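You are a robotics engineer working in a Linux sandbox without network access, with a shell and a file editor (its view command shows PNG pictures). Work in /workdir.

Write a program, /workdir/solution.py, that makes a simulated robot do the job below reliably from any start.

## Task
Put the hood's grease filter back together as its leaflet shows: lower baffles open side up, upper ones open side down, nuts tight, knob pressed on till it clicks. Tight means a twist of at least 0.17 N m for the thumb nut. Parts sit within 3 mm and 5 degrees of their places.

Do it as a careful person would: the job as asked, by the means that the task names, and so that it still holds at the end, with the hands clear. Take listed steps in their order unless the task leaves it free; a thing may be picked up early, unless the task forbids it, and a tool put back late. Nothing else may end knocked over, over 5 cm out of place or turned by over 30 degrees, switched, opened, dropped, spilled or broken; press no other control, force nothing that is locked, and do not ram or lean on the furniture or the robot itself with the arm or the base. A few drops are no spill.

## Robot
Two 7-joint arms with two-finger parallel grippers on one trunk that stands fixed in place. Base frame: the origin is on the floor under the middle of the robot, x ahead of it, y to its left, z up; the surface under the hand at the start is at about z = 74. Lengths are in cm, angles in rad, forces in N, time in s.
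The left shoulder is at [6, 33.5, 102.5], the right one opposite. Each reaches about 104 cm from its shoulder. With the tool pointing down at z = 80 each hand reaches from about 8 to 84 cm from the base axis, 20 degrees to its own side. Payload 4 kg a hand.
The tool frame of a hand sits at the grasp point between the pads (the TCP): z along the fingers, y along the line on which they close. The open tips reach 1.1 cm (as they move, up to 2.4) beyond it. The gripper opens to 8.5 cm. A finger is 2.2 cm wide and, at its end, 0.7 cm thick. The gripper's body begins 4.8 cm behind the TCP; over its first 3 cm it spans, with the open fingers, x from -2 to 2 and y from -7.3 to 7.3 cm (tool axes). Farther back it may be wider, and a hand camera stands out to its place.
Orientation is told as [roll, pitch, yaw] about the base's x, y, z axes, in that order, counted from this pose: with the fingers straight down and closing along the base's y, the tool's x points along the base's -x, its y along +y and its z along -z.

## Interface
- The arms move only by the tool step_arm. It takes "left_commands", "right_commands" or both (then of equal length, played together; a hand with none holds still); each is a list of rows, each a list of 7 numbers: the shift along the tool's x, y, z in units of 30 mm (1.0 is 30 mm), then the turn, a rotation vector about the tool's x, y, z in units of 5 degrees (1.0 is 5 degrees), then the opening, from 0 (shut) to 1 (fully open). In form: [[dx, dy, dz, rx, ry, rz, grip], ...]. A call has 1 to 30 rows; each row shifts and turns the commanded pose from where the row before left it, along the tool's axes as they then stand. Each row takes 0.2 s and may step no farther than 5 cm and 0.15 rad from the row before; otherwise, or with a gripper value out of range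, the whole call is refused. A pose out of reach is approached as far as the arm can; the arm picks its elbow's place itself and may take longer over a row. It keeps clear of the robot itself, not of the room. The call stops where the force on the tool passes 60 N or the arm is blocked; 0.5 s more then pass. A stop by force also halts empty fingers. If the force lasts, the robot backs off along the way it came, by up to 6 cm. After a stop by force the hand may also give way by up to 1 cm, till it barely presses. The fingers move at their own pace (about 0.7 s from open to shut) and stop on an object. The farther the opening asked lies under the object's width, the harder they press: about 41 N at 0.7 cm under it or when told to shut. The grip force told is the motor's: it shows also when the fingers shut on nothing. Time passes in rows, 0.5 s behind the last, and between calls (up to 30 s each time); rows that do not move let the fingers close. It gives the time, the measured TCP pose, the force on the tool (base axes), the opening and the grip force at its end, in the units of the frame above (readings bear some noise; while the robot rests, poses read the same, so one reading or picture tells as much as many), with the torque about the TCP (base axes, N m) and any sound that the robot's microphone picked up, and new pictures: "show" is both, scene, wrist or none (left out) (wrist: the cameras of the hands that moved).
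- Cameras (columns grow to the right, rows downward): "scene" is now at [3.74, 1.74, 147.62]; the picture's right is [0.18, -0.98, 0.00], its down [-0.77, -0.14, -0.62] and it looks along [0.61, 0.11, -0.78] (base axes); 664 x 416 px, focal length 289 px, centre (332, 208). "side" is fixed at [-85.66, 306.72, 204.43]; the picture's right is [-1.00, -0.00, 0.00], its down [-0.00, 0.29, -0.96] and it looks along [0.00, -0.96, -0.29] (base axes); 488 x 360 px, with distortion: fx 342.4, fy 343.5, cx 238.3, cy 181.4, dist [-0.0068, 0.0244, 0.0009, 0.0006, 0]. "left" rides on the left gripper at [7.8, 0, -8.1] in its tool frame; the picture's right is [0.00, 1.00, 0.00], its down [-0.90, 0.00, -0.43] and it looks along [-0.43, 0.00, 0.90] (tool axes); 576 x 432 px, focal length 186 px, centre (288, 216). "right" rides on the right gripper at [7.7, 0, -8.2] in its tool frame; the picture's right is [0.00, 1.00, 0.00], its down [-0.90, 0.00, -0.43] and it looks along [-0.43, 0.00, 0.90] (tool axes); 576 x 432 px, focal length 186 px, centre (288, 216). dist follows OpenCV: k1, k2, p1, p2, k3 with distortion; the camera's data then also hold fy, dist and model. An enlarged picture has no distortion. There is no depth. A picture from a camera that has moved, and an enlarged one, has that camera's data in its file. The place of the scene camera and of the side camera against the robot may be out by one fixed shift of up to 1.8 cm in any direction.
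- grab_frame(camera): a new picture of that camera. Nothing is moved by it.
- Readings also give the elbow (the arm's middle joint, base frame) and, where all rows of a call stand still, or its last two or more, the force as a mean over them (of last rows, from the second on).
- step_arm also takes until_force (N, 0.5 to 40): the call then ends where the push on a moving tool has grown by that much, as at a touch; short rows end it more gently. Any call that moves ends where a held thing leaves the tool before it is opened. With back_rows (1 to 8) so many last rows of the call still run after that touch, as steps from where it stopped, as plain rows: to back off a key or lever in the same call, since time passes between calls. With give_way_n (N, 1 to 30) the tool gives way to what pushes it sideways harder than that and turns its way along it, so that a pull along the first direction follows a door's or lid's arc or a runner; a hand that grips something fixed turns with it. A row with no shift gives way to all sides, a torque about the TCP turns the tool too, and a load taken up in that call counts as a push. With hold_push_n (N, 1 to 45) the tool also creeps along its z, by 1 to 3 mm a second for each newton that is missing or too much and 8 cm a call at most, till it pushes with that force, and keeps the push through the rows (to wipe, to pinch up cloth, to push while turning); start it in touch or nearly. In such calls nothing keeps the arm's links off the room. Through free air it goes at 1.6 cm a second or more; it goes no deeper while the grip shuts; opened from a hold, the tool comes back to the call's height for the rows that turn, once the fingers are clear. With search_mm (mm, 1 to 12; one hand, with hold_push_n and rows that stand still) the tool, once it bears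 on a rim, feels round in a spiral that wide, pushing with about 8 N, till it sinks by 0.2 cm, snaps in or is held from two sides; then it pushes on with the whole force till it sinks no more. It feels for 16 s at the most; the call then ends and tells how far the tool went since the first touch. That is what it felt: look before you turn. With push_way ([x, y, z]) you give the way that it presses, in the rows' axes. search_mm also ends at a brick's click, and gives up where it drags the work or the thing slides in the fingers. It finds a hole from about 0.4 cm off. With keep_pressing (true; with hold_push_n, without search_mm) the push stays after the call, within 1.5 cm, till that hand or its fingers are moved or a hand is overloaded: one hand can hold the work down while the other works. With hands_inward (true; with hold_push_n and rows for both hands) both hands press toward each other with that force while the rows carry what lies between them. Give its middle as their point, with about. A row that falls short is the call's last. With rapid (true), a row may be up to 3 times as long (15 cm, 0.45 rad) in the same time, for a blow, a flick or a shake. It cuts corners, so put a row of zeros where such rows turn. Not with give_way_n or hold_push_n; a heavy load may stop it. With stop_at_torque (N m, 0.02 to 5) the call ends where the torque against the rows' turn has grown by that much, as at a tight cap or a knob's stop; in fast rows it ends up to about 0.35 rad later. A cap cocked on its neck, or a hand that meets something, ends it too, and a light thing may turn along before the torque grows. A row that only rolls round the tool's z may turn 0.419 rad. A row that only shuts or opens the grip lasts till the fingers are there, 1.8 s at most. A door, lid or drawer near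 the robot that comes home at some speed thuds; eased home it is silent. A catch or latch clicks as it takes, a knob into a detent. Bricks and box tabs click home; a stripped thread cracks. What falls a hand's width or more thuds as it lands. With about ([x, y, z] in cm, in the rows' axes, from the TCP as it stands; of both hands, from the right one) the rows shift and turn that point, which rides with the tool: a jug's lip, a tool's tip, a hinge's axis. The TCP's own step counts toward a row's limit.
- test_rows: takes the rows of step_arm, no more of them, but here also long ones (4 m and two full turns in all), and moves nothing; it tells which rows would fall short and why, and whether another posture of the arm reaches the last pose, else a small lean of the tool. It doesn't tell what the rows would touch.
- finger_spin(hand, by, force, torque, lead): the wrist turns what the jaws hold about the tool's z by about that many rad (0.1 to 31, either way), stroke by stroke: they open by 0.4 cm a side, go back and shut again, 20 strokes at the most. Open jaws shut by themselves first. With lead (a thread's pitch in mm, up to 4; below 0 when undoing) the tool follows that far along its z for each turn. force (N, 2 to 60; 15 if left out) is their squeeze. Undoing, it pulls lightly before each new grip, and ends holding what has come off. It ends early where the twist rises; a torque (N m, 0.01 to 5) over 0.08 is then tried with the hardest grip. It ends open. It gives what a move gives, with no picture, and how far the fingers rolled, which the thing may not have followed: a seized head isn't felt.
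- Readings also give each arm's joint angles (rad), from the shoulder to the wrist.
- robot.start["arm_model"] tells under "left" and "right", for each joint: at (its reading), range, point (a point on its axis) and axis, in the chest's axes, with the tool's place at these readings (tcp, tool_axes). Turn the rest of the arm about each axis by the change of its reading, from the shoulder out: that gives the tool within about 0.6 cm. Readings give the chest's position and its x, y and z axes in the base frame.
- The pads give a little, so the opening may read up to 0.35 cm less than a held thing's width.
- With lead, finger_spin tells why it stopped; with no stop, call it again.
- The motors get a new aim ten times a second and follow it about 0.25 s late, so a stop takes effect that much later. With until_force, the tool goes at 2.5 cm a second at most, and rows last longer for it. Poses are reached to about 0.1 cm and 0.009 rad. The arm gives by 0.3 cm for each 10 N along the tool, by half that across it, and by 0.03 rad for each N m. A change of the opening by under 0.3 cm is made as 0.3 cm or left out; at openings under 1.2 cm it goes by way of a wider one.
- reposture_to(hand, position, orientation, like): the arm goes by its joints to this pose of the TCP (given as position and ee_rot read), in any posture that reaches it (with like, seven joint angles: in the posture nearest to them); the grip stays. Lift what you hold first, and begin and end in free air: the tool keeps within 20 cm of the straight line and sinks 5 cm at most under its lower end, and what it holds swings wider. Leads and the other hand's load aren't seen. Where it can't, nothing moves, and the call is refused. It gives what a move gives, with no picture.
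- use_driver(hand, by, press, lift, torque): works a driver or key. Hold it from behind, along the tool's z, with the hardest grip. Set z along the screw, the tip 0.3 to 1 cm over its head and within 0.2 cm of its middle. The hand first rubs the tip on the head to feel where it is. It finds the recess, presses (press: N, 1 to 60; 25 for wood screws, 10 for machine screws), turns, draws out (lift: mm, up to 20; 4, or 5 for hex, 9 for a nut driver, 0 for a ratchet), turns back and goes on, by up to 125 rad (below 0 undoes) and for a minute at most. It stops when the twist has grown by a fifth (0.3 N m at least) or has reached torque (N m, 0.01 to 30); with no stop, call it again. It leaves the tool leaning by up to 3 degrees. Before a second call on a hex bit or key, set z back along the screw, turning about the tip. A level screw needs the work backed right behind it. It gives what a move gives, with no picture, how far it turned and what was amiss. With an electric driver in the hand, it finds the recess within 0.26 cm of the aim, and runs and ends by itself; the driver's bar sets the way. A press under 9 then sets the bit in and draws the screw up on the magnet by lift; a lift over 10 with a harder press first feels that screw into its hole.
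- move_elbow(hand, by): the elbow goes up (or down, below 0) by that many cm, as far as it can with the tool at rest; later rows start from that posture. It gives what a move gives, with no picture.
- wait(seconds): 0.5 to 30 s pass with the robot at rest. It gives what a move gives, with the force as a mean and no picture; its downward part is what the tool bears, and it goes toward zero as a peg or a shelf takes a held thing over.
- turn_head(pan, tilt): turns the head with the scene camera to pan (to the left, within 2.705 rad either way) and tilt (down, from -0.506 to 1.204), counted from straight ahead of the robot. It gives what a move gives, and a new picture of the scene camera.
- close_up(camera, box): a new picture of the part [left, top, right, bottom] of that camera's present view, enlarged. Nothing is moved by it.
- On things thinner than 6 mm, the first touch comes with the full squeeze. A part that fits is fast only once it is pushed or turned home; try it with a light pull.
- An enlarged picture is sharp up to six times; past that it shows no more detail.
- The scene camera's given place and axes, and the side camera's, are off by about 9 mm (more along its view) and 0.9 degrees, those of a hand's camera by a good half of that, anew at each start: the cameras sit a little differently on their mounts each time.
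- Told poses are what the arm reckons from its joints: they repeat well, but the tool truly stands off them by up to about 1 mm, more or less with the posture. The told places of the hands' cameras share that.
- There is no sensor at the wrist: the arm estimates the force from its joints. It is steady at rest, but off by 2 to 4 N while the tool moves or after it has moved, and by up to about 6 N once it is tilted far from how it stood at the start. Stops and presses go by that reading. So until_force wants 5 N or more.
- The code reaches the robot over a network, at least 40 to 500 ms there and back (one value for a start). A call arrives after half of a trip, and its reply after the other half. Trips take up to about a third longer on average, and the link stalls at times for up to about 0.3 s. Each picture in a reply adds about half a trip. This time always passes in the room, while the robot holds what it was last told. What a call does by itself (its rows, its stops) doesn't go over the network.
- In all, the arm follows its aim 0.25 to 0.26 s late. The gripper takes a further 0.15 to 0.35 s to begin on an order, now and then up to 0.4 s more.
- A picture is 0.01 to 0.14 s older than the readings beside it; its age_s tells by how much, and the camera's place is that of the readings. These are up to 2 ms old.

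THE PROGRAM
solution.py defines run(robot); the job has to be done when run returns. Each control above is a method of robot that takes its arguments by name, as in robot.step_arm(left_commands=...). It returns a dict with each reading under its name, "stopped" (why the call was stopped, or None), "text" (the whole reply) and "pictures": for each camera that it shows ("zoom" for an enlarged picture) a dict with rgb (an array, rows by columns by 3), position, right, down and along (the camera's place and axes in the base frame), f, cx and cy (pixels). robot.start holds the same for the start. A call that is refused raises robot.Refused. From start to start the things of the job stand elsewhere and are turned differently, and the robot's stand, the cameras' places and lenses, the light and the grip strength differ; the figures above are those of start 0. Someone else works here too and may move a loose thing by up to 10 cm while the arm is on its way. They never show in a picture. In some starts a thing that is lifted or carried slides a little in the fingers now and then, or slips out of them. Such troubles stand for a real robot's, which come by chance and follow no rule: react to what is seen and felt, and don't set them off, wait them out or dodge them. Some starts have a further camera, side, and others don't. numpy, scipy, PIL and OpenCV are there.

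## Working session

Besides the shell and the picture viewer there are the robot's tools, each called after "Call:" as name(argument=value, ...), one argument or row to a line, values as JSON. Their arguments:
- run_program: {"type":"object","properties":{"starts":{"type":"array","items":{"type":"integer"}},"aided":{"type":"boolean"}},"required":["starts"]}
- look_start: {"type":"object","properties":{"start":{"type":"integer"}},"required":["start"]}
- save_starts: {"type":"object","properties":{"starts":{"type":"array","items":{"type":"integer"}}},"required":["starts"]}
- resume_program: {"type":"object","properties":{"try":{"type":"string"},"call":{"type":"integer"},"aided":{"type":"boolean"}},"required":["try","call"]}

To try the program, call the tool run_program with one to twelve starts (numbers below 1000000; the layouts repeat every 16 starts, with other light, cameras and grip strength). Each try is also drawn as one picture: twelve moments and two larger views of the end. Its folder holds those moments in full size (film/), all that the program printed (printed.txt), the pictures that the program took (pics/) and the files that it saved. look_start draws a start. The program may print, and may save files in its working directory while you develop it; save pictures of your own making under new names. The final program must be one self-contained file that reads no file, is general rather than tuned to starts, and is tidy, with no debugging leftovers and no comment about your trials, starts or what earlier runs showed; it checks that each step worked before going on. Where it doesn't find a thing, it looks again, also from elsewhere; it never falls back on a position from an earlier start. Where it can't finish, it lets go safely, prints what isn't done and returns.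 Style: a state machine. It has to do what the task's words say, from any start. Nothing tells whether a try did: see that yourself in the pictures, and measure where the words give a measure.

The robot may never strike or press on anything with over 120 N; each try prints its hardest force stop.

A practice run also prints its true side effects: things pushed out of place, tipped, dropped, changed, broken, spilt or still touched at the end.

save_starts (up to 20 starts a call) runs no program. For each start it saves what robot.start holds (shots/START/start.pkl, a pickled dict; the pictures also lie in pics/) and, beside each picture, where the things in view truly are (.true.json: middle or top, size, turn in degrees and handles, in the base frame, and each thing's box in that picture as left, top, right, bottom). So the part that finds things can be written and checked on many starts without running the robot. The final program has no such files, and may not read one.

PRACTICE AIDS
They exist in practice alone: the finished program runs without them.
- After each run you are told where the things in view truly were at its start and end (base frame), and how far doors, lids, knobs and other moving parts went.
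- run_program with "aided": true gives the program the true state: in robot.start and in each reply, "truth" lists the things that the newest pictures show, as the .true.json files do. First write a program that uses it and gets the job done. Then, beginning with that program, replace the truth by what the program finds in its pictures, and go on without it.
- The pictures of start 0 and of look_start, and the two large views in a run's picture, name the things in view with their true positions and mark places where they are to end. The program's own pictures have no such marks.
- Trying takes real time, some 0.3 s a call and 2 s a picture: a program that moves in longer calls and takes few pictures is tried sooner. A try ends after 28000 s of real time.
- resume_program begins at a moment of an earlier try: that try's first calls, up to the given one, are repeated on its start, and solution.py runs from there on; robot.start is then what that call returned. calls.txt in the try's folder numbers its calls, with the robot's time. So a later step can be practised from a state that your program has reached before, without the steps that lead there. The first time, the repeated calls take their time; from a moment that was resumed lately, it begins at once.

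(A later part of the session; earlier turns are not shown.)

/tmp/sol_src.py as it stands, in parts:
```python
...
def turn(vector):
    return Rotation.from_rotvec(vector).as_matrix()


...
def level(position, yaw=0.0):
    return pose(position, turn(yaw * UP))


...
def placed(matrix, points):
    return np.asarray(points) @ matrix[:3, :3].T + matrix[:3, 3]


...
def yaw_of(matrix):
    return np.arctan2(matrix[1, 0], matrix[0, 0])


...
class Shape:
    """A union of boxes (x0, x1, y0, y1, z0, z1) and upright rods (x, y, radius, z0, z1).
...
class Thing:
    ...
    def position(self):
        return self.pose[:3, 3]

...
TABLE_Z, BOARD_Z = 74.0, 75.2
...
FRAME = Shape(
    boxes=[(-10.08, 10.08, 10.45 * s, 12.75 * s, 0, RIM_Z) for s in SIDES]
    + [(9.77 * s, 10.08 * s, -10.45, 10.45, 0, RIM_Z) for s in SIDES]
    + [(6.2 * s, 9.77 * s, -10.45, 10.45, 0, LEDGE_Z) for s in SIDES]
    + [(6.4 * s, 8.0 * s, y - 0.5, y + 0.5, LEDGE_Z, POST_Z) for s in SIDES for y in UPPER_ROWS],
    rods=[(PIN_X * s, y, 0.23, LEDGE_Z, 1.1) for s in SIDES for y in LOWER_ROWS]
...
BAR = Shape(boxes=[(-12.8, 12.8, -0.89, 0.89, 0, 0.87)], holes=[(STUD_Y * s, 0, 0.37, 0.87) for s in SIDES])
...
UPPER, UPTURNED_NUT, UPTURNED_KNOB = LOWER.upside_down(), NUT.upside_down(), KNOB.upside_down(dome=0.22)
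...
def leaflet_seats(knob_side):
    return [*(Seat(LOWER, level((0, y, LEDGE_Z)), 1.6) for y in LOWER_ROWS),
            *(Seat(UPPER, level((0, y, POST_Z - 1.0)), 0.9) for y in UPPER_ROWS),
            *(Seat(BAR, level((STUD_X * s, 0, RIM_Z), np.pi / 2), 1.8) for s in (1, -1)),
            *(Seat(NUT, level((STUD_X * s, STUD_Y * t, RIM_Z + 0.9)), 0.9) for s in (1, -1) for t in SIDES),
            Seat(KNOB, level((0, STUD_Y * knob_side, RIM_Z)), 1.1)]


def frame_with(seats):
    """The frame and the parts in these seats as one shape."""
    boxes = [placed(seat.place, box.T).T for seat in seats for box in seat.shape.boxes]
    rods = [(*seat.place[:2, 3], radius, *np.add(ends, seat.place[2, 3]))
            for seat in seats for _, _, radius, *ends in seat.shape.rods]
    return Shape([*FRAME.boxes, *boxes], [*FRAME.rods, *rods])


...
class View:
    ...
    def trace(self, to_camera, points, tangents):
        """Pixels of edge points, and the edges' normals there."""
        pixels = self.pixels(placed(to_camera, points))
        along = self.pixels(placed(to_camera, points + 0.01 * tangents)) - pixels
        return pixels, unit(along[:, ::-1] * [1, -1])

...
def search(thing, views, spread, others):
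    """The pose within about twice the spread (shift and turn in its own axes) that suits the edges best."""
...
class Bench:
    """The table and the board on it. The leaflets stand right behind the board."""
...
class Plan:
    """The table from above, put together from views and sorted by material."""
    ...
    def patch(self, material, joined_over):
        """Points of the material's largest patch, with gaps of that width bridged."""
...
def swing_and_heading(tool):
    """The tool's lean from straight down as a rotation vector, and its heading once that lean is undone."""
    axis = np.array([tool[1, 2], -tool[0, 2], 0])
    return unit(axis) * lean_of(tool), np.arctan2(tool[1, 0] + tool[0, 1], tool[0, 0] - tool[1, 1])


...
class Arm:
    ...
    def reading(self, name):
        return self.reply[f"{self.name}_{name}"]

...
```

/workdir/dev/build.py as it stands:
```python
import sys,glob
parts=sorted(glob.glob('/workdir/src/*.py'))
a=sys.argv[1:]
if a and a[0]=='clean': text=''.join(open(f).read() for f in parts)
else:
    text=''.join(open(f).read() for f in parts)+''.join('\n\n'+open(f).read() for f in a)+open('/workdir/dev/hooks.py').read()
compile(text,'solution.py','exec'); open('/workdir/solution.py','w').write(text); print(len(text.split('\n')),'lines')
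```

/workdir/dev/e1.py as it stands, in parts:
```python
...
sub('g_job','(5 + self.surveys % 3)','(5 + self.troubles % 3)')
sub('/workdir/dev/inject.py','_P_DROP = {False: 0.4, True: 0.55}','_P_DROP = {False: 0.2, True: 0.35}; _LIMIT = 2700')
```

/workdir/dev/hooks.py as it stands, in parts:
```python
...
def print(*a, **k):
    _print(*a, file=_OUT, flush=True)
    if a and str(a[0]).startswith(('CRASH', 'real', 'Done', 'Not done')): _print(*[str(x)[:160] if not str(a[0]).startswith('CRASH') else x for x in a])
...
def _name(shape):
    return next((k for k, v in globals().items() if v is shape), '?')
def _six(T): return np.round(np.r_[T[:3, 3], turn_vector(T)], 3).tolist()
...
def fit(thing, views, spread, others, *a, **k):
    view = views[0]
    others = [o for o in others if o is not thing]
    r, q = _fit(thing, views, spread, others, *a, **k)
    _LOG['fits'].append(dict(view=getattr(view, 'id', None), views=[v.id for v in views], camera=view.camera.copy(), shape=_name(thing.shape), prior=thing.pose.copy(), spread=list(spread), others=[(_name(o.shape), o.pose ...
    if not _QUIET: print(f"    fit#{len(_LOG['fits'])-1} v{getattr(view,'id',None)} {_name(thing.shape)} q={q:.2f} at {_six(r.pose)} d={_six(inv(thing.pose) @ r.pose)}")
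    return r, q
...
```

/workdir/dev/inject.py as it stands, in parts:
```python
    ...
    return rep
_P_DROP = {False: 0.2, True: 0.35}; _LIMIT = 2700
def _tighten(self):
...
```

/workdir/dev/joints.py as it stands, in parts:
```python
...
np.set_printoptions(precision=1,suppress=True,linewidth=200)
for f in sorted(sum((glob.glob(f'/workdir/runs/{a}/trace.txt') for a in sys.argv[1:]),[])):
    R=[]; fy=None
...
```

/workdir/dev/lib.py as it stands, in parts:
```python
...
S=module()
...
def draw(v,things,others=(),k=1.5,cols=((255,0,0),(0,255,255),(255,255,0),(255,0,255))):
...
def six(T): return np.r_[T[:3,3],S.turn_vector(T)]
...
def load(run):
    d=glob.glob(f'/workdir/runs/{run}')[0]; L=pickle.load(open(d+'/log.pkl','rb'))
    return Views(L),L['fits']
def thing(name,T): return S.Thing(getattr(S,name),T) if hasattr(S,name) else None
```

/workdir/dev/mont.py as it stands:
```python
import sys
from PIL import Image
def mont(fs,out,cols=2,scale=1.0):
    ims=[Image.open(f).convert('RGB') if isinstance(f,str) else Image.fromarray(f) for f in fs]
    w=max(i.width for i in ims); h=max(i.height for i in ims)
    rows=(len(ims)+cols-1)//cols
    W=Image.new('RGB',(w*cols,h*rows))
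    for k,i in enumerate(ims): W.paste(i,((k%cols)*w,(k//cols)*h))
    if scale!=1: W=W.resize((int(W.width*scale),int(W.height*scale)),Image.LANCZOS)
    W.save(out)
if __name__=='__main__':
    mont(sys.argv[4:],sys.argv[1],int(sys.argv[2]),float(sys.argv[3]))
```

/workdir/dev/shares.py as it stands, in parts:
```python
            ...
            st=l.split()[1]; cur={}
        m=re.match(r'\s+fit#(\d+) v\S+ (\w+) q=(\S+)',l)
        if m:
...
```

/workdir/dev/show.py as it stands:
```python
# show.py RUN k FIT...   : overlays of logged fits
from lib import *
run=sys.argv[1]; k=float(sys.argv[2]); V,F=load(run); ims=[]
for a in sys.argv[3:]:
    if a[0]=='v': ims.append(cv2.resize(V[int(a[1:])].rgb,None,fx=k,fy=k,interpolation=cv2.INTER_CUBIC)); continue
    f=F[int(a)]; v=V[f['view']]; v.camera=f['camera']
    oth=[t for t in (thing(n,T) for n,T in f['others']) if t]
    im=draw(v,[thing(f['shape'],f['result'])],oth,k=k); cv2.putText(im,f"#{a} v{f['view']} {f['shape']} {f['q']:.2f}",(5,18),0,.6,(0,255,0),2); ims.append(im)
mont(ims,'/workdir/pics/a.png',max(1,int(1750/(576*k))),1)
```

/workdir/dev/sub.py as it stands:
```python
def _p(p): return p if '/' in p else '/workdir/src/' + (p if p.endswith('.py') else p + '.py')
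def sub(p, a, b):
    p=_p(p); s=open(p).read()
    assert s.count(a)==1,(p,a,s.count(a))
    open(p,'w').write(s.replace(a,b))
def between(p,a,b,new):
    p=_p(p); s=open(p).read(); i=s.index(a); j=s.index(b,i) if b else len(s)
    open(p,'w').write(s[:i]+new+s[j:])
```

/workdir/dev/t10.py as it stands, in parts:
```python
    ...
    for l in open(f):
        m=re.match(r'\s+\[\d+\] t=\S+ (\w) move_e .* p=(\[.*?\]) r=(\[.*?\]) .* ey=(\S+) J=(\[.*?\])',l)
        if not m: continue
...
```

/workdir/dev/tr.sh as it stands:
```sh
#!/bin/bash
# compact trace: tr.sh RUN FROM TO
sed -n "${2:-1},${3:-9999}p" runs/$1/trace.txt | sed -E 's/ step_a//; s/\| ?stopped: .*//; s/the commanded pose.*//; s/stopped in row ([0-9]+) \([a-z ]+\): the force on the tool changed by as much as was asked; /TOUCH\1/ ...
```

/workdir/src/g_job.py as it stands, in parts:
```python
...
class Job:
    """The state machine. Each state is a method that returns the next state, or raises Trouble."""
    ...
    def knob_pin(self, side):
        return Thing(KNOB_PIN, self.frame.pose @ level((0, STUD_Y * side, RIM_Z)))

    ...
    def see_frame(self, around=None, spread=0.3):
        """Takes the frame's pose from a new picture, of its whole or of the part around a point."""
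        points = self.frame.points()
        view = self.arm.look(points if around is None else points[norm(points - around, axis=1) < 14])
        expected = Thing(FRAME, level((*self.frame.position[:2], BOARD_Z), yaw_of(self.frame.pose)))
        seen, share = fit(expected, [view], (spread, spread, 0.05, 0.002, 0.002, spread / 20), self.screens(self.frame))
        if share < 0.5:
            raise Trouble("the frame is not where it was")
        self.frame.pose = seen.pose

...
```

```bash
cd /workdir; grep -n " 125[0-9]\.[0-9] s" runs/021_start6/calls.txt; cat > dev/mkresume.py <<'E'
# mkresume.py RUN FITNO NFILLED HAND STATE : writes dev/res.py that rebuilds the job's state
from lib import *
import base64
run,fitno,nfilled,hand,state=sys.argv[1],int(sys.argv[2]),int(sys.argv[3]),sys.argv[4],sys.argv[5]
V,F=load(run)
fix={e['hand']:(e['fix'],e['tint']) for e in V.E}
first=[f for f in F if f['shape']=='KNOB_PIN']
vs=[V[first[-1]['view']+1+k] for k in range(4)]
plan=S.Plan(vs)
home=[f for f in F if f['shape']=='FRAME' and f['view']>first[-1]['view']][0]['result']
d=dict(fix=fix,board=plan.patch('wood',.75)[::7],table=plan.patch('table',4)[::7],frame=F[fitno]['result'],home=home,n=nfilled,hand=hand,state=state)
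d['board']=d['board'][S.ConvexHull(d['board']).vertices]; d['table']=d['table'][S.ConvexHull(d['table']).vertices]
assert F[fitno]['shape']=='FRAME'
open('/workdir/dev/res.py','w').write('''import pickle as _pk, base64 as _b64
_D = _pk.loads(_b64.b64decode(%r))
def _prepare(self):
    for arm in self.arms:
        arm.mount_error, arm.wood_tint = _D['fix'][arm.name]
        if arm.name == _D['hand']: self.arm = arm; arm.opening = 0 if arm.reading('grip_force') > 10 else arm.width
    self.frame, self.home, self.knob_side = Thing(FRAME, _D['frame']), _D['home'], -1
    self.seats, self.bench, self.surveys = leaflet_seats(-1), Bench(_D['board'], _D['table']), 1
    for seat in self.seats[:_D['n']]: seat.filled = seat.done = True
    if _D['state'] == 'tighten': self.seat = self.seats[_D['n']]; self.seat.filled = True
    self.tried.append(np.zeros(3))
    return getattr(self, _D['state'])
_prepare.__name__ = 'prepare'; Job.prepare = _prepare
''' % base64.b64encode(pickle.dumps(d)))
E
grep -n "fit#313" runs/021_start6/trace.txt | cut -c1-150; cd dev; python3 mkresume.py 021_start6 313 13 right tighten; cat > stop.py <<'E'
def _choose(self): return None
_choose.__name__ = 'choose'; Job.choose = _choose
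E
python3 build.py res.py stop.py
```

```text
787:787 1251.2 s step_arm
788:788 1255.3 s step_arm
789:789 1256.8 s step_arm
790:790 1257.6 s step_arm
791:791 1259.6 s move_elbow
1025:    fit#313 v200 FRAME q=0.70 at [60.509, 2.551, 75.18, 0.0, -0.0, 0.037] d=[0.215, 0.136, -0.02, 0.0, -0.0, 0.006]
1912 lines
```

Call:
resume_program(
  try="021_start6",
  call=788,
  aided=true,
)

```text
start 6: the program ran to its end; ended at 1311 s after 27 calls; force stops 0; side effects: none; picture: runs/024_start6/film.png
truly, at the start (base frame, cm): filter frame middle [70.8, 1.7, 77.2], turned -90.0 degrees; baffle middle [70.3, 19.2, 75.8], turned -90.0 degrees; baffle middle [70.3, 24.8, 75.8], turned -90.0 degrees; baffle middle [70.3, 30.4, 75.8], turned -90.0 degrees; baffle middle [70.3, 36.0, 75.8], turned -90.0 degrees; baffle middle [70.3, 41.6, 75.8], turned -90.0 degrees; baffle middle [70.4, -15.8, 75.8], turned 90.0 degrees; baffle middle [70.4, -21.6, 75.8], turned 90.0 degrees; baffle middle [70.4, -27.4, 75.8], turned 90.0 degrees; baffle middle [70.4, -33.2, 75.8], turned 90.0 degrees; clamp bar middle [56.5, 16.7, 75.6], turned -90.0 degrees; clamp bar middle [56.6, -13.3, 75.6], turned -90.0 degrees; thumb nut middle [41.6, 8.8, 74.7], turned -138.0 degrees; thumb nut middle [45.3, -6.2, 74.7], turned -89.0 degrees; thumb nut middle [44.6, 16.9, 74.7], turned 76.0 degrees; thumb nut middle [58.0, -33.3, 75.9], turned 110.0 degrees
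truly, at the end (base frame, cm): filter frame middle [60.3, 2.4, 77.2], turned -88.0 degrees; baffle middle [60.1, 10.8, 76.2], turned -89.0 degrees; baffle middle [60.5, -5.9, 76.2], turned -88.0 degrees; baffle middle [60.4, -1.8, 76.2], turned -88.0 degrees; baffle middle [60.3, 2.4, 76.2], turned -88.0 degrees; baffle middle [60.2, 6.6, 76.2], turned -88.0 degrees; baffle middle [60.2, 8.7, 76.8], turned 92.0 degrees; baffle middle [60.3, 4.6, 76.8], turned 92.0 degrees; baffle middle [60.4, 0.3, 76.8], turned 92.0 degrees; baffle middle [60.6, -3.9, 76.8], turned 92.0 degrees; clamp bar middle [51.6, 2.2, 77.9], turned -88.0 degrees; clamp bar middle [69.1, 2.7, 77.9], turned -89.0 degrees; thumb nut middle [56.2, -9.4, 78.1], turned 168.0 degrees; thumb nut middle [69.4, -8.9, 79.5], turned -107.0 degrees; thumb nut middle [68.8, 14.3, 79.5], turned -54.0 degrees; thumb nut middle [58.0, -33.3, 75.9], turned 110.0 degrees
Not done: thumb nut, thumb nut, knob, pushing the frame back
real time 64 troubles 1 cpu 5
```

```bash
cd /workdir; W=260 dev/tr.sh 024_start6; cd dev; python3 show.py 021_start6 1.4 312 313
```

```text
state prepare
state tighten
  [1] t=1275.2 r finger n=0 {'by': 31,'force': 15,'torque': 0.24,'lead': 1} p=[52.14,-9.41,81.68] r=[0.002,-0.002,-3.016] F=[1.9,-0.8,0.2] w=0.0 g=22.0 fingers rolled: 1.047 | strokes: 1 
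  [2] t=1276.6 r n=1  p=[52.14,-9.41,81.68] r=[0.002,-0.002,-3.016] F=[1.9,-0.8,0.3] w=3.81 
state check_nut
  [3] t=1277.5 r n=1  p=[52.18,-9.43,84.49] r=[0.002,0,-3.016] F=[2.0,-1.0,-0.8] w=3.81 
  [4] t=1279.5 r n=7  p=[52.16,-9.39,83.74] r=[-0.002,0,-2.723] F=[1.0,-0.4,0.2] w=3.81 
    fit#0 v0 FRAME q=0.77 at [60.515,2.517,75.216,0,0,0.037] d=[0.005,-0.034,0.016,0,0,0.001]
    fit#1 v1 NUT q=0.29 at [52.189,-9.252,78.232,-0.019,0.022,0.037] d=[0.049,0.15,-0.317,-0.019,0.022,0]
over seat [ 0.05  0.15 -0.12] 0.029
Trouble: the thumb nut has left its seat
state recover
  [7] t=1281.1 r n=2  p=[52.16,-9.39,83.74] r=[-0.002,0,-2.723] F=[1.0,-0.4,0.1] w=3.81 
  [8] t=1282.5 r n=4  p=[52.12,-9.41,88.28] r=[-0.002,0.002,-2.723] F=[0.3,-2.1,-1.6] w=3.81 
  [9] t=1283.2 r n=1  p=[52.12,-9.42,88.24] r=[-0.002,0,-2.723] F=[0.4,-2.1,-1.6] w=3.81 
  [10] t=1284.0 r n=1  p=[52.12,-9.42,88.25] r=[-0.002,0,-2.723] F=[0.4,-2.1,-1.5] w=3.81 
  [11] t=1287.1 r n=9  p=[46.04,-36.88,101.42] r=[0.002,-0.003,-3.133] F=[0.8,-1.8,0.4] w=3.81 
state survey
  [12] t=1292.7 r n=16  p=[50.88,2.41,101.16] r=[0,0.252,-3.135] F=[0,-1.1,0.6] w=8.53 
    fit#2 v2 ? q=0.83 at [60.421,2.505,75.216,0,0,0.025] d=[-0.095,-0.009,0,0,0,-0.012]
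  [14] t=1296.7 r n=14  p=[66.92,-25.79,103.55] r=[0,0.252,-3.135] F=[1.8,0.6,0.7] w=8.53 
  [16] t=1299.6 r n=11  p=[46.43,-19.88,103.56] r=[0,0.049,-3.138] F=[0.8,-1.6,-0.9] w=8.53 
  [18] t=1301.0 r n=4  p=[46.18,-19.84,108.07] r=[0,0.051,-3.138] F=[1.2,-1.9,-1.8] w=8.53 
  [19] t=1301.8 r n=1  p=[46.19,-19.83,108.06] r=[0,0.049,-3.138] F=[1.3,-1.9,-2.0] w=8.53 
  [20] t=1302.5 r n=1  p=[46.39,-19.81,108.09] r=[0.003,0.007,-3.138] F=[2.1,-1.3,-1.5] w=8.53 
  [21] t=1304.3 r n=6  p=[46.02,-37.01,101.34] r=[0.001,0.002,-3.138] F=[2.7,-0.7,-0.8] w=8.53 
  [22] t=1308.2 l n=11  p=[66.92,30.25,103.49] r=[0,0.25,-3.138] F=[0.7,-0.3,1.8] w=8.53 
  [24] t=1311.1 l n=11  p=[46.41,24.22,103.6] r=[0,0.049,-3.138] F=[2.0,-0.1,1.1] w=8.53 
loose [('thumb n',[58.0,-33.2,75.2]),('knob',[41.2,-3.8,74.0])]
state choose
Not done: thumb nut,thumb nut,knob,pushing the frame back
real time 64 troubles 1 cpu 5
```

View /workdir/pics/a.png

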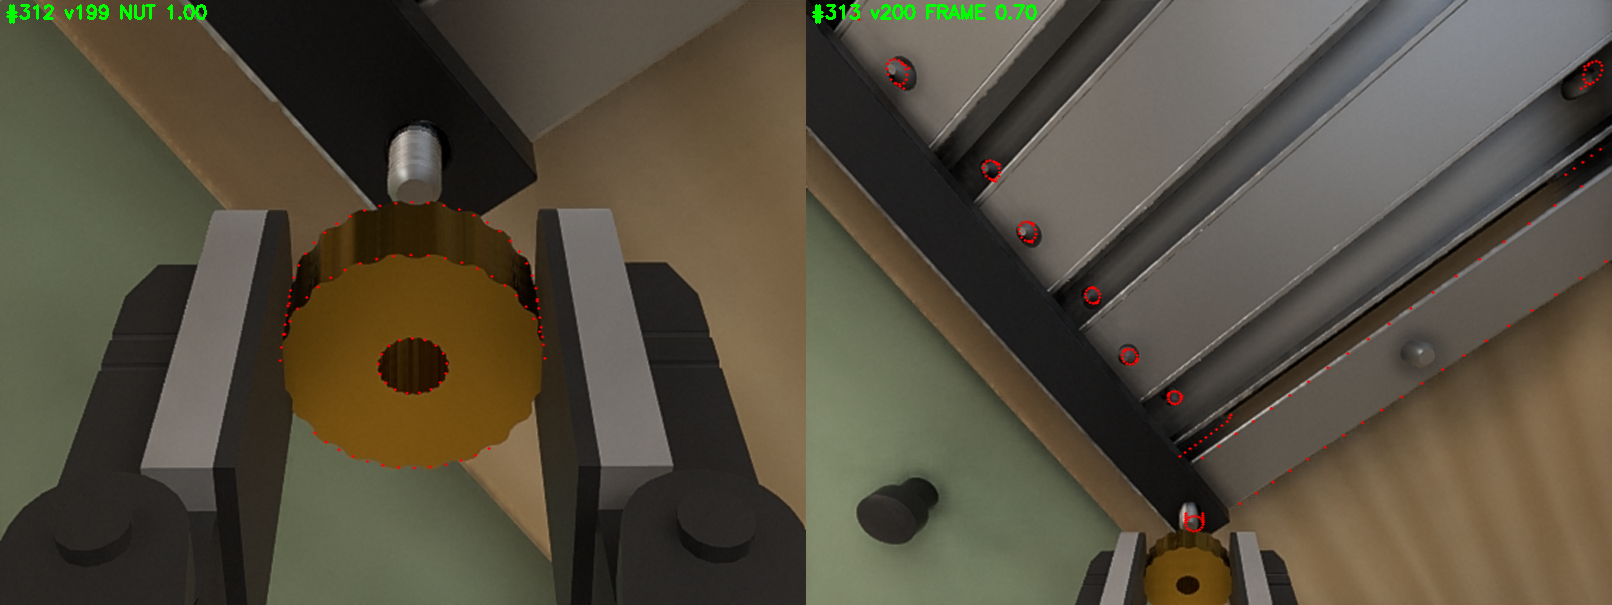

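```bash
cd /workdir; grep -n "FRAME q\| ? q" runs/021_start6/trace.txt | tail -22 | cut -c1-150
```

```text
713:    fit#218 v140 ? q=0.91 at [60.387, 2.562, 75.184, 0.001, 0.0, 0.023] d=[-0.041, 0.58, -0.0, -0.0, -0.0, 0.028]
754:    fit#222 v147 ? q=0.90 at [60.386, 2.54, 75.184, 0.001, 0.0, 0.023] d=[-0.002, -0.022, 0.0, -0.0, -0.0, -0.0]
795:    fit#228 v156 FRAME q=0.78 at [60.382, 2.566, 75.195, 0.001, 0.001, 0.021] d=[-0.003, 0.026, -0.005, 0.001, 0.001, -0.002]
799:    fit#230 v158 FRAME q=0.74 at [60.35, 2.555, 75.205, 0.0, 0.0, 0.022] d=[-0.032, -0.01, 0.005, 0.0, 0.0, 0.0]
806:    fit#231 v159 FRAME q=0.78 at [60.364, 2.563, 75.194, 0.0, -0.0, 0.023] d=[0.014, 0.008, -0.006, 0.0, -0.0, 0.001]
835:    fit#236 v165 FRAME q=0.79 at [60.218, 2.474, 75.152, 0.001, 0.0, 0.028] d=[-0.148, -0.086, -0.048, 0.001, 0.0, 0.005]
839:    fit#238 v167 FRAME q=0.78 at [60.219, 2.485, 75.186, 0.002, -0.0, 0.027] d=[0.001, 0.01, -0.014, 0.002, -0.0, -0.002]
846:    fit#239 v168 FRAME q=0.82 at [60.215, 2.444, 75.124, 0.001, 0.001, 0.028] d=[-0.005, -0.041, -0.076, 0.001, 0.001, 0.001]
883:    fit#244 v173 ? q=0.87 at [60.411, 2.53, 75.123, 0.001, 0.001, 0.023] d=[0.199, 0.081, 0.0, -0.0, -0.0, -0.004]
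907:    fit#247 v180 FRAME q=0.75 at [60.423, 2.525, 75.161, -0.001, 0.003, 0.024] d=[0.011, -0.006, 0.037, -0.002, 0.002, 0.001]
947:    fit#303 v190 FRAME q=0.67 at [60.337, 2.55, 75.164, 0.0, 0.0, 0.023] d=[-0.085, 0.028, -0.036, 0.0, 0.0, -0.001]
983:    fit#308 v195 FRAME q=0.75 at [60.298, 2.408, 75.19, 0.0, 0.0, 0.031] d=[-0.042, -0.141, -0.01, 0.0, 0.0, 0.008]
1025:    fit#313 v200 FRAME q=0.70 at [60.509, 2.551, 75.18, 0.0, -0.0, 0.037] d=[0.215, 0.136, -0.02, 0.0, -0.0, 0.006]
1066:    fit#318 v205 FRAME q=0.71 at [60.487, 2.493, 75.17, -0.0, -0.001, 0.031] d=[-0.024, -0.058, -0.03, -0.0, -0.001, -0.006]
1102:    fit#323 v210 FRAME q=0.66 at [60.507, 2.586, 75.126, -0.0, 0.0, 0.02] d=[0.024, 0.092, -0.074, -0.0, 0.0, -0.011]
1106:    fit#325 v212 FRAME q=0.56 at [60.526, 2.62, 75.125, 0.001, 0.0, 0.018] d=[0.02, 0.034, -0.075, 0.001, 0.0, -0.002]
1123:    fit#326 v213 ? q=0.80 at [60.502, 2.575, 75.125, 0.001, 0.0, 0.016] d=[-0.025, -0.045, 0.0, -0.0, -0.0, -0.002]
1148:    fit#329 v220 FRAME q=0.78 at [60.499, 2.541, 75.19, 0.001, 0.001, 0.016] d=[-0.004, -0.034, 0.066, -0.0, 0.001, -0.0]
1157:    fit#379 v224 FRAME q=0.70 at [60.56, 2.677, 75.249, -0.001, 0.001, 0.016] d=[0.062, 0.135, 0.049, -0.001, 0.001, 0.0]
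1166:    fit#381 v226 FRAME q=0.70 at [60.538, 2.569, 75.211, 0.0, 0.0, 0.023] d=[-0.024, -0.108, 0.011, 0.0, 0.0, 0.007]
1177:    fit#383 v228 FRAME q=0.80 at [60.372, 2.489, 75.128, 0.001, 0.001, 0.022] d=[-0.167, -0.075, -0.072, 0.001, 0.001, -0.001]
1184:    fit#384 v229 FRAME q=0.71 at [70.596, 1.695, 75.176, 0.0, 0.0, -0.007] d=[-0.126, 0.012, -0.024, 0.0, 0.0, -0.001]
```

```bash
cd /workdir/dev; cat > t11.py <<'E'
from lib import *
import re
STUD=S.Shape(rods=[(0,0,.29,S.RIM_Z+.87,S.STUD_Z-.13),(0,0,.19,S.STUD_Z-.13,S.STUD_Z)])
rows=[]; ims=[]
for d in sorted(sum((glob.glob(f'/workdir/runs/{a}') for a in sys.argv[1:]),[])):
    run=d.split('/')[-1]; V,F=load(run); L=open(d+'/trace.txt').read().split('\n')
    for i,l in enumerate(L):
        if l!='state set_on_stud': continue
        ids=[int(re.search(r'fit#(\d+)',x)[1]) for x in L[i+1:i+5] if 'fit#' in x]
        if len(ids)<2 or F[ids[-1]]['shape']!='FRAME': continue
        fn,ff=F[ids[-2]],F[ids[-1]]
        try:
            j=L.index('state start_thread',i); z=lambda s: eval(re.search(r'p=(\[.*?\])',s)[1])[2]
            dz=z(L[j+2])-z([x for x in L[j-4:j] if 'p=[' in x][-1])
        except Exception: dz=np.nan
        nut=S.Thing(S.NUT,fn['result']); v=V[fn['view']]; w=V[ff['view']]
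        def stud(P): 
            c=[S.placed(P,[S.STUD_X*s,S.STUD_Y*t,0]) for s in S.SIDES for t in S.SIDES]
            return min(c,key=lambda p:S.norm(p[:2]-nut.position[:2]))
        a=stud(ff['result']); h=S.swing_and_heading(v.e['tool'])[1]
        seen,q=S.fit(S.Thing(STUD,S.level(a,h)),[v],(.12,.12,.01,0,0,0),[nut])
        seats=S.leaflet_seats(-1)[:11]
        b,qb=S.fit(S.Thing(S.frame_with(seats),ff['prior']),[w],ff['spread'],[nut])
        R=S.turn(h*S.UP)
        ea=(a-seen.position)@R; eb=(stud(b.pose)-seen.position)@R
        rows.append([*ea[:2],*eb[:2],q,ff['q'],qb,dz])
        if abs(dz+.1)>.09 or abs(ea[:2]).max()>.15: print(run,ids,np.round(rows[-1],2))
        if len(ims)<8 and len(rows)%5==1: ims.append(draw(v,[seen],[nut],k=1.5)[60:360,280:600])
rows=np.array(rows); print(len(rows)); print('mean',np.nanmean(rows,0)); print('std',np.nanstd(rows,0)); print('min',np.nanmin(rows,0)); print('max',np.nanmax(rows,0))
mont(ims,'/workdir/pics/a.png',4,1)
E
time python3 t11.py '019*' '021*'
```

```text
019_start10 [207, 208] [ 0.04  0.01  0.    0.04  0.86  0.63  0.8  -0.24]
019_start13 [222, 223] [ 0.01 -0.01  0.03  0.06  0.88  0.74  0.75 -0.32]
019_start4 [154, 155] [-0.18  0.11 -0.17  0.04  0.84  0.77  0.78 -0.07]
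019_start6 [160, 161] [ 0.07  0.02  0.06  0.02  0.81  0.69  0.81 -0.31]
019_start7 [170, 171] [ 0.05 -0.18 -0.   -0.03  0.76  0.76  0.74 -0.38]
019_start8 [197, 198] [ 0.02 -0.01 -0.03 -0.    0.92  0.68  0.81 -0.26]
021_start0 [277, 278] [ 0.04 -0.12 -0.02  0.08  0.78  0.72  0.83 -0.28]
021_start6 [312, 313] [ 0.04 -0.19  0.01 -0.02  0.9   0.7   0.81  0.  ]
021_start6 [317, 318] [ 0.02 -0.    0.06  0.02  0.78  0.71  0.79 -0.34]
72
mean [-0.005  0.004 -0.022  0.007  0.826  0.717  0.772 -0.116]
std [0.055 0.051 0.066 0.044 0.076 0.043 0.041 0.068]
min [-0.181 -0.185 -0.201 -0.088  0.636  0.585  0.661 -0.38 ]
max [0.09  0.125 0.102 0.112 1.    0.823 0.869 0.   ]
real	0m50.447s
user	0m48.256s
sys	0m1.927s
```

View /workdir/pics/a.png

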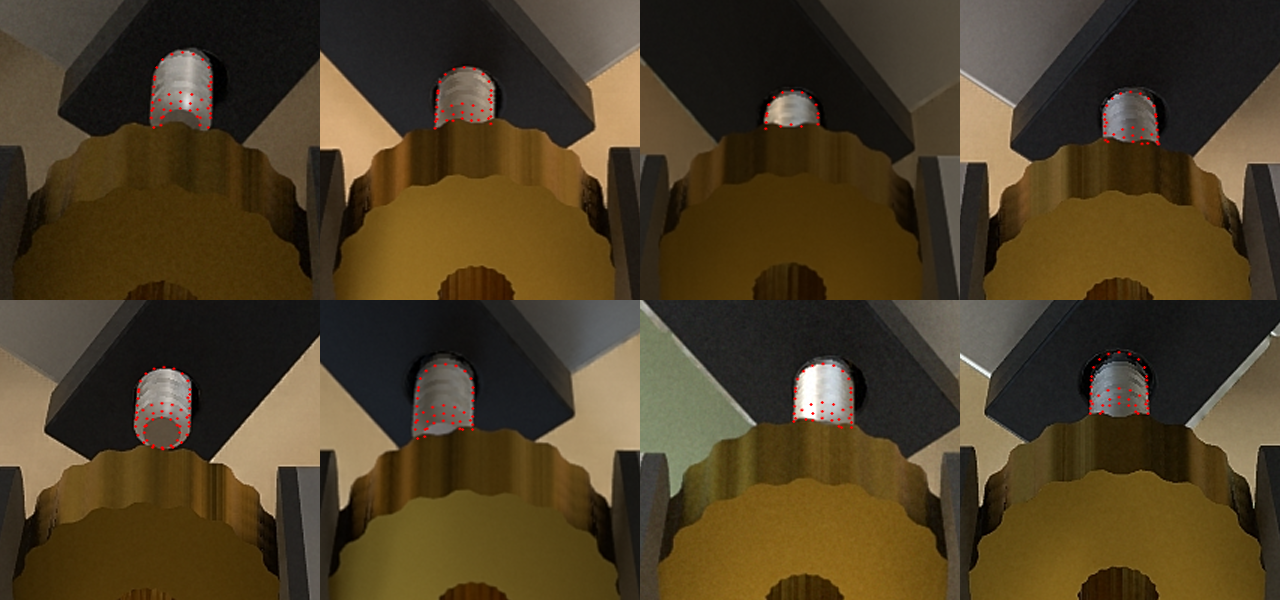

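```bash
cd /workdir/dev; cat > t12.py <<'E'
from lib import *
import re,functools
rows=[]
@functools.lru_cache(None)
def shape(n): return S.frame_with(S.leaflet_seats(-1)[:n])
for d in sorted(sum((glob.glob(f'/workdir/runs/{a}') for a in sys.argv[1:]),[])):
    run=d.split('/')[-1]; V,F=load(run); L=open(d+'/trace.txt').read().split('\n'); st=None
    for i,l in enumerate(L):
        if l.startswith('state'): st=l[6:]
        m=re.search(r'fit#(\d+) \S+ FRAME',l)
        if not m or st in('prepare','hunt','draw_frame'): continue
        f=F[int(m[1])]; P=f['prior']
        inside=[(n,T) for n,T in f['others'] if n in('LOWER','UPPER','BAR','NUT','KNOB') and (abs((S.inv(P)@T)[:2,3])<[9.5,12.3]).all() and (S.inv(P)@T)[2,3]<3.4]
        n=len(inside)
        if n==0 or (int(m[1])%2 and n<9): continue
        rest=[thing(a,T) for a,T in f['others'] if not any(T is U for _,U in inside) and hasattr(S,a)]
        b,q=S.fit(S.Thing(shape(n),P),[V[f['view']]],f['spread'],rest)
        eye=V[f['view']].e['tool'][:3,3]*[1,1,0]+[0,0,75.2]
        loc=S.placed(S.inv(f['result']),eye); e=S.placed(b.pose,loc)-eye
        rows.append((st,n,*e,f['q'],q))
import collections
G=collections.defaultdict(list)
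for r in rows: G[r[0],'low' if r[1]<5 else 'up' if r[1]<9 else 'bar' if r[1]<11 else 'nut' if r[1]<15 else 'knob'].append(r[2:])
for k,v in sorted(G.items()):
    v=np.array(v); print(k,len(v),'mean',v.mean(0).round(2),'max|e|',abs(v[:,:3]).max(0).round(2),'min q',v[:,3:].min(0).round(2))
E
time python3 t12.py '019_start[2467]' '019_start1[03]'
```

```text
('check_nut', 'knob') 6 mean [-0.05 -0.01  0.05  0.77  0.83] max|e| [0.12 0.04 0.16] min q [0.69 0.79]
('check_nut', 'nut') 18 mean [-0.04  0.01  0.03  0.75  0.78] max|e| [0.22 0.15 0.12] min q [0.65 0.69]
('check_seat', 'bar') 12 mean [0.   0.01 0.05 0.77 0.77] max|e| [0.05 0.06 0.11] min q [0.71 0.69]
('check_seat', 'low') 12 mean [-0.   -0.    0.02  0.8   0.82] max|e| [0.01 0.03 0.07] min q [0.7  0.72]
('check_seat', 'nut') 6 mean [0.03 0.01 0.09 0.8  0.78] max|e| [0.07 0.04 0.12] min q [0.72 0.75]
('check_seat', 'up') 12 mean [-0.    0.01  0.03  0.79  0.79] max|e| [0.01 0.04 0.08] min q [0.74 0.74]
('insert', 'bar') 32 mean [0.02 0.02 0.06 0.76 0.76] max|e| [0.22 0.13 0.15] min q [0.64 0.65]
('insert', 'knob') 13 mean [-0.   -0.01  0.08  0.68  0.75] max|e| [0.03 0.04 0.13] min q [0.62 0.72]
('insert', 'low') 25 mean [-0.01 -0.01  0.03  0.8   0.78] max|e| [0.02 0.07 0.1 ] min q [0.67 0.67]
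('insert', 'up') 24 mean [-0.01 -0.02  0.06  0.78  0.75] max|e| [0.03 0.1  0.14] min q [0.67 0.66]
('press_knob', 'knob') 12 mean [-0.02  0.05  0.06  0.74  0.8 ] max|e| [0.06 0.1  0.16] min q [0.61 0.75]
('return_frame', 'knob') 12 mean [ 0.01 -0.02  0.07  0.76  0.82] max|e| [0.07 0.13 0.1 ] min q [0.68 0.77]
('set_on_stud', 'nut') 24 mean [-0.01 -0.    0.03  0.73  0.77] max|e| [0.15 0.12 0.13] min q [0.62 0.7 ]
real	1m23.063s
user	1m21.166s
sys	0m2.256s
```

```bash
cd /workdir; python3 - <<'E'
import re,glob,collections
C=collections.defaultdict(list)
for f in sorted(glob.glob('runs/019*/trace.txt')+glob.glob('runs/021*/trace.txt')):
    L=open(f).read().split('\n'); name=None; hs=[]
    for i,l in enumerate(L):
        if l.startswith('grip '): name=l[5:14]; hs=[]; at=i
        if l.startswith('height'): hs.append(float(l.split()[1]))
        if l=='state check_seat':
            C[name].append(len(hs))
            if len(hs)>1: print(f,at,name,hs)
for k,v in C.items(): print(k,collections.Counter(v))
E
```

```text
runs/019_start2/trace.txt 497 clamp bar [1.05, 0.89, -0.12]
runs/019_start7/trace.txt 742 knob righ [0.76, 0.07]
runs/021_start11/trace.txt 525 clamp bar [0.93, 0.09]
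lower baf Counter({1: 93})
upper baf Counter({1: 64})
clamp bar Counter({1: 34, 3: 1, 2: 1})
knob righ Counter({1: 16, 2: 1})
```

```bash
cd /workdir/dev; cat > t13.py <<'E'
from lib import *
import re
for run,at,n in (('019_start2',497,None),('021_start11',525,None),('019_start7',742,15)):
    V,F=load(run); L=open(f'/workdir/runs/{run}/trace.txt').read().split('\n')
    print(run,L[at])
    for l in L[at:at+70]:
        if l.startswith('height') : print(l)
        if l.startswith('state choose'): break
        m=re.search(r'fit#(\d+) \S+ (\S+)',l)
        if not m: continue
        f=F[int(m[1])]; P=f['prior']
        if m[2]!='FRAME': print('      ',m[0],six(f['result']).round(3),round(f['q'],2)); continue
        inside=[(a,T) for a,T in f['others'] if a in('LOWER','UPPER','BAR','NUT','KNOB') and (abs((S.inv(P)@T)[:2,3])<[9.5,12.3]).all() and (S.inv(P)@T)[2,3]<3.4]
        b,q=S.fit(S.Thing(S.frame_with(S.leaflet_seats(-1)[:len(inside)]),P),[V[f['view']]],f['spread'],[])
        print(m[0],len(inside),six(f['result'])[[0,1,2,5]].round(3),round(f['q'],2),'| with parts',six(b.pose)[[0,1,2,5]].round(3),round(q,2))
E
python3 t13.py
```

```text
019_start2 grip clamp bar left 0 1.78 0.0 [67.5  6.3 77.4] 0.0
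       fit#132 v112 BAR [56.34  35.176 75.246  0.001 -0.001  1.573] 0.98
       fit#133 v113 BAR [67.537  6.385 80.484 -0.003 -0.    -1.574] 0.98
fit#134 v114 FRAME 9 [58.565  6.527 75.164  0.001] 0.74 | with parts [58.642  6.492 75.24  -0.003] 0.54
       fit#135 v115 BAR [67.331  6.496 79.555 -0.002  0.001 -1.572] 1.0
fit#136 v116 FRAME 9 [58.58   6.494 75.16  -0.   ] 0.81 | with parts [58.594  6.493 75.199 -0.001] 0.57
height 1.05
       fit#137 v117 BAR [67.438  6.809 79.337  0.013  0.021 -1.569] 0.84
fit#138 v118 FRAME 9 [58.493  6.515 75.124  0.002] 0.75 | with parts [58.571  6.505 75.186 -0.002] 0.6
height 0.89
       fit#139 v119 BAR [67.307  6.428 79.439  0.002  0.002 -1.562] 0.75
fit#140 v120 FRAME 9 [58.595  6.393 75.177 -0.005] 0.7 | with parts [58.624  6.386 75.213 -0.007] 0.57
height -0.12
fit#141 v121 FRAME 10 [58.618  6.256 75.181 -0.014] 0.78 | with parts [58.632  6.259 75.212 -0.014] 0.77
       fit#142 v122 BAR [67.425  6.045 77.498  0.004 -0.     1.562] 0.92
021_start11 grip clamp bar left 0 1.78 0.0 [69.3  1.4 77.4] 0.0
       fit#148 v115 BAR [56.291 30.172 75.194 -0.    -0.     1.572] 0.98
       fit#149 v116 BAR [69.33   1.507 80.382  0.005  0.002 -1.579] 0.95
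fit#150 v117 FRAME 9 [60.551  1.638 75.188 -0.005] 0.79 | with parts [60.559  1.703 75.195 -0.   ] 0.57
       fit#151 v118 BAR [69.386  1.605 79.53   0.006  0.003 -1.578] 0.95
fit#152 v119 FRAME 9 [60.545  1.665 75.197 -0.003] 0.79 | with parts [60.555  1.689 75.226 -0.002] 0.58
height 0.93
       fit#153 v120 BAR [69.412  1.948 79.463  0.014  0.011 -1.569] 0.77
fit#154 v121 FRAME 9 [60.554  1.698 75.204 -0.001] 0.81 | with parts [60.559  1.709 75.246 -0.002] 0.59
height 0.09
fit#155 v122 FRAME 10 [60.587  1.595 75.215 -0.007] 0.78 | with parts [60.588  1.651 75.227 -0.003] 0.76
       fit#156 v123 BAR [69.407  1.483 77.498 -0.003  0.003  1.567] 0.95
019_start7 grip knob right 0.0 2.3 0.0 [ 62.4 -15.   77.4] 0.0
       fit#183 v156 KNOB [ 47.267 -12.575  73.941  -0.      0.001   0.393] 0.92
       fit#184 v157 KNOB [ 62.449 -15.069  80.462  -0.004   0.006   1.578] 0.87
fit#185 v158 FRAME 15 [62.493 -3.304 75.174  0.006] 0.65 | with parts [62.492 -3.347 75.165  0.005] 0.74
       fit#186 v159 KNOB [ 62.571 -14.918  78.851   0.002   0.003   1.578] 0.87
fit#187 v160 FRAME 15 [62.494 -3.326 75.139  0.004] 0.69 | with parts [62.481 -3.347 75.195  0.006] 0.77
height 0.76
       fit#188 v161 KNOB [ 62.518 -14.872  78.795   0.003   0.003   1.579] 0.85
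fit#189 v162 FRAME 15 [62.485 -3.331 75.175  0.006] 0.65 | with parts [62.462 -3.347 75.167  0.007] 0.75
height 0.07
```

```bash
cd /workdir/dev; cat > t14.py <<'E'
# repeatability between the two looks of one insertion, for both kinds of fit
from lib import *
import re,functools,collections
@functools.lru_cache(None)
def shape(n): return S.frame_with(S.leaflet_seats(-1)[:n])
G=collections.defaultdict(list)
for d in sorted(sum((glob.glob(f'/workdir/runs/{a}') for a in sys.argv[1:]),[])):
    run=d.split('/')[-1]; V,F=load(run); L=open(d+'/trace.txt').read().split('\n')
    for i,l in enumerate(L):
        if l.startswith('grip '): name=l[5:10]
        if l!='state insert' or name=='lower': continue
        ids=[]
        for x in L[i+1:i+12]:
            if x.startswith(('height','T','state')): break
            m=re.search(r'fit#(\d+) \S+ FRAME',x)
            if m: ids.append(int(m[1]))
        if len(ids)!=2: continue
        A=[];B=[];Q=[]
        for k in ids:
            f=F[k]; P=f['prior']
            inside=[(n,T) for n,T in f['others'] if n in('LOWER','UPPER','BAR') and (abs((S.inv(P)@T)[:2,3])<[9.5,12.3]).all() and (S.inv(P)@T)[2,3]<2.4]
            rest=[thing(a,T) for a,T in f['others'] if not any(T is U for _,U in inside) and hasattr(S,a)]
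            b,q=S.fit(S.Thing(shape(len(inside)),P),[V[f['view']]],f['spread'],rest)
            A.append(f['result']);B.append(b.pose);Q+=[f['q'],q]
        held=F[ids[1]-1]; sh=getattr(S,held['shape']); r=0 if sh.round else 7.2 if name=='upper' else 11.6
        pts=S.placed(S.inv(A[1])@held['result'],[[r,0,-2],[-r,0,-2]])
        e=lambda P,R: S.norm((S.placed(P,pts)-S.placed(R,pts))[:,:2],axis=1).max()
        G[name].append([e(*A),e(*B),e(A[1],B[1]),*Q[2:]])
        if G[name][-1][2]>.12: print(run,i,name,np.round(G[name][-1],2))
for k,v in G.items():
    v=np.array(v); print(k,len(v),'rms',np.sqrt((v**2).mean(0)).round(3),'max',v.max(0).round(2),'min',v.min(0).round(2))
E
time python3 t14.py '019*'
```

```text
019_start0 548 clamp [0.03 0.09 0.15 0.85 0.79]
019_start0 591 clamp [0.05 0.03 0.18 0.67 0.78]
019_start11 433 clamp [0.13 0.09 0.16 0.75 0.74]
019_start11 470 clamp [0.02 0.07 0.21 0.74 0.69]
019_start15 549 clamp [0.07 0.05 0.23 0.82 0.81]
019_start4 578 clamp [0.26 0.04 0.18 0.67 0.69]
019_start6 487 clamp [0.02 0.09 0.16 0.77 0.78]
019_start7 489 clamp [0.05 0.06 0.16 0.74 0.72]
019_start7 531 clamp [0.05 0.1  0.16 0.85 0.79]
019_start8 553 clamp [0.04 0.04 0.23 0.74 0.74]
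upper 44 rms [0.04  0.04  0.05  0.768 0.709] max [0.09 0.13 0.11 0.85 0.81] min [0.01 0.   0.01 0.68 0.58]
clamp 22 rms [0.103 0.079 0.131 0.77  0.767] max [0.26 0.22 0.23 0.85 0.82] min [0.02 0.02 0.01 0.64 0.68]
knob  11 rms [0.028 0.037 0.051 0.699 0.707] max [0.05 0.08 0.08 0.79 0.76] min [0.02 0.01 0.01 0.63 0.61]
real	0m59.248s
user	0m58.440s
sys	0m1.096s
```

```bash
cd /workdir/dev; sed -e 's/def shape(n): return S.frame_with(S.leaflet_seats(-1)\[:n\])/def shape(n): return S.frame_with(S.leaflet_seats(-1)[5:n])/' -e 's/if not any(T is U for _,U in inside) and hasattr(S,a)/if hasattr(S,a)/' t14.py > t15.py; python3 t15.py '019*' | tail -3 & sed -e 's/seats=S.leaflet_seats(-1)\[:11\]/seats=S.leaflet_seats(-1)[5:11]/' -e "s/ff\['spread'\],\[nut\])/ff['spread'],[nut]+[thing(a,T) for a,T in ff['others'] if hasattr(S,a)])/" t11.py > t16.py; python3 t16.py '019*' '021*' | tail -5; wait
```

```text
72
mean [-0.005  0.004 -0.015  0.006  0.826  0.717  0.744 -0.116]
std [0.055 0.051 0.067 0.042 0.076 0.043 0.036 0.068]
min [-0.181 -0.185 -0.197 -0.09   0.636  0.585  0.638 -0.38 ]
max [0.09  0.125 0.113 0.134 1.    0.823 0.825 0.   ]
upper 44 rms [0.04  0.035 0.048 0.768 0.756] max [0.09 0.08 0.13 0.85 0.81] min [0.01 0.   0.   0.68 0.65]
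clamp 22 rms [0.103 0.083 0.112 0.77  0.779] max [0.26 0.19 0.22 0.85 0.86] min [0.02 0.   0.01 0.64 0.69]
knob  11 rms [0.028 0.048 0.056 0.699 0.695] max [0.05 0.13 0.1  0.79 0.75] min [0.02 0.01 0.02 0.63 0.63]
```

```bash
cd /workdir/dev; cat > ed6.py <<'E'
from sub import *
sub('g_job', '''        """Takes the frame's pose from a new picture, of its whole or of the part around a point."""
        points = self.frame.points()
''', '''        """Takes the frame's pose from a new picture, of its whole or of the part around a point. The edges of
        the parts that cover it count too."""
        points = self.frame.points()
        shape = frame_with([seat for seat in self.seats if seat.filled and seat.shape in (UPPER, BAR)])
''')
sub('g_job', "expected = Thing(FRAME, level((*self.frame.position[:2], BOARD_Z), yaw_of(self.frame.pose)))", "expected = Thing(shape, level((*self.frame.position[:2], BOARD_Z), yaw_of(self.frame.pose)))")
s=open('inject.py').read()
i=s.index('_P_DROP = {False')
open('inject.py','w').write(s[:i]+'_P_DROP = {False: 0.2, True: 0.25}; _LIMIT = 3400\n')
sub('/workdir/dev/hooks.py', "    return next((k for k, v in globals().items() if v is shape), '?')", "    return next((k for k, v in globals().items() if v is shape), 'FRAME' if abs(shape.half_width - 12.77) < .1 else '?')")
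E
python3 ed6.py; python3 build.py inject.py
```

```text
1923 lines
```

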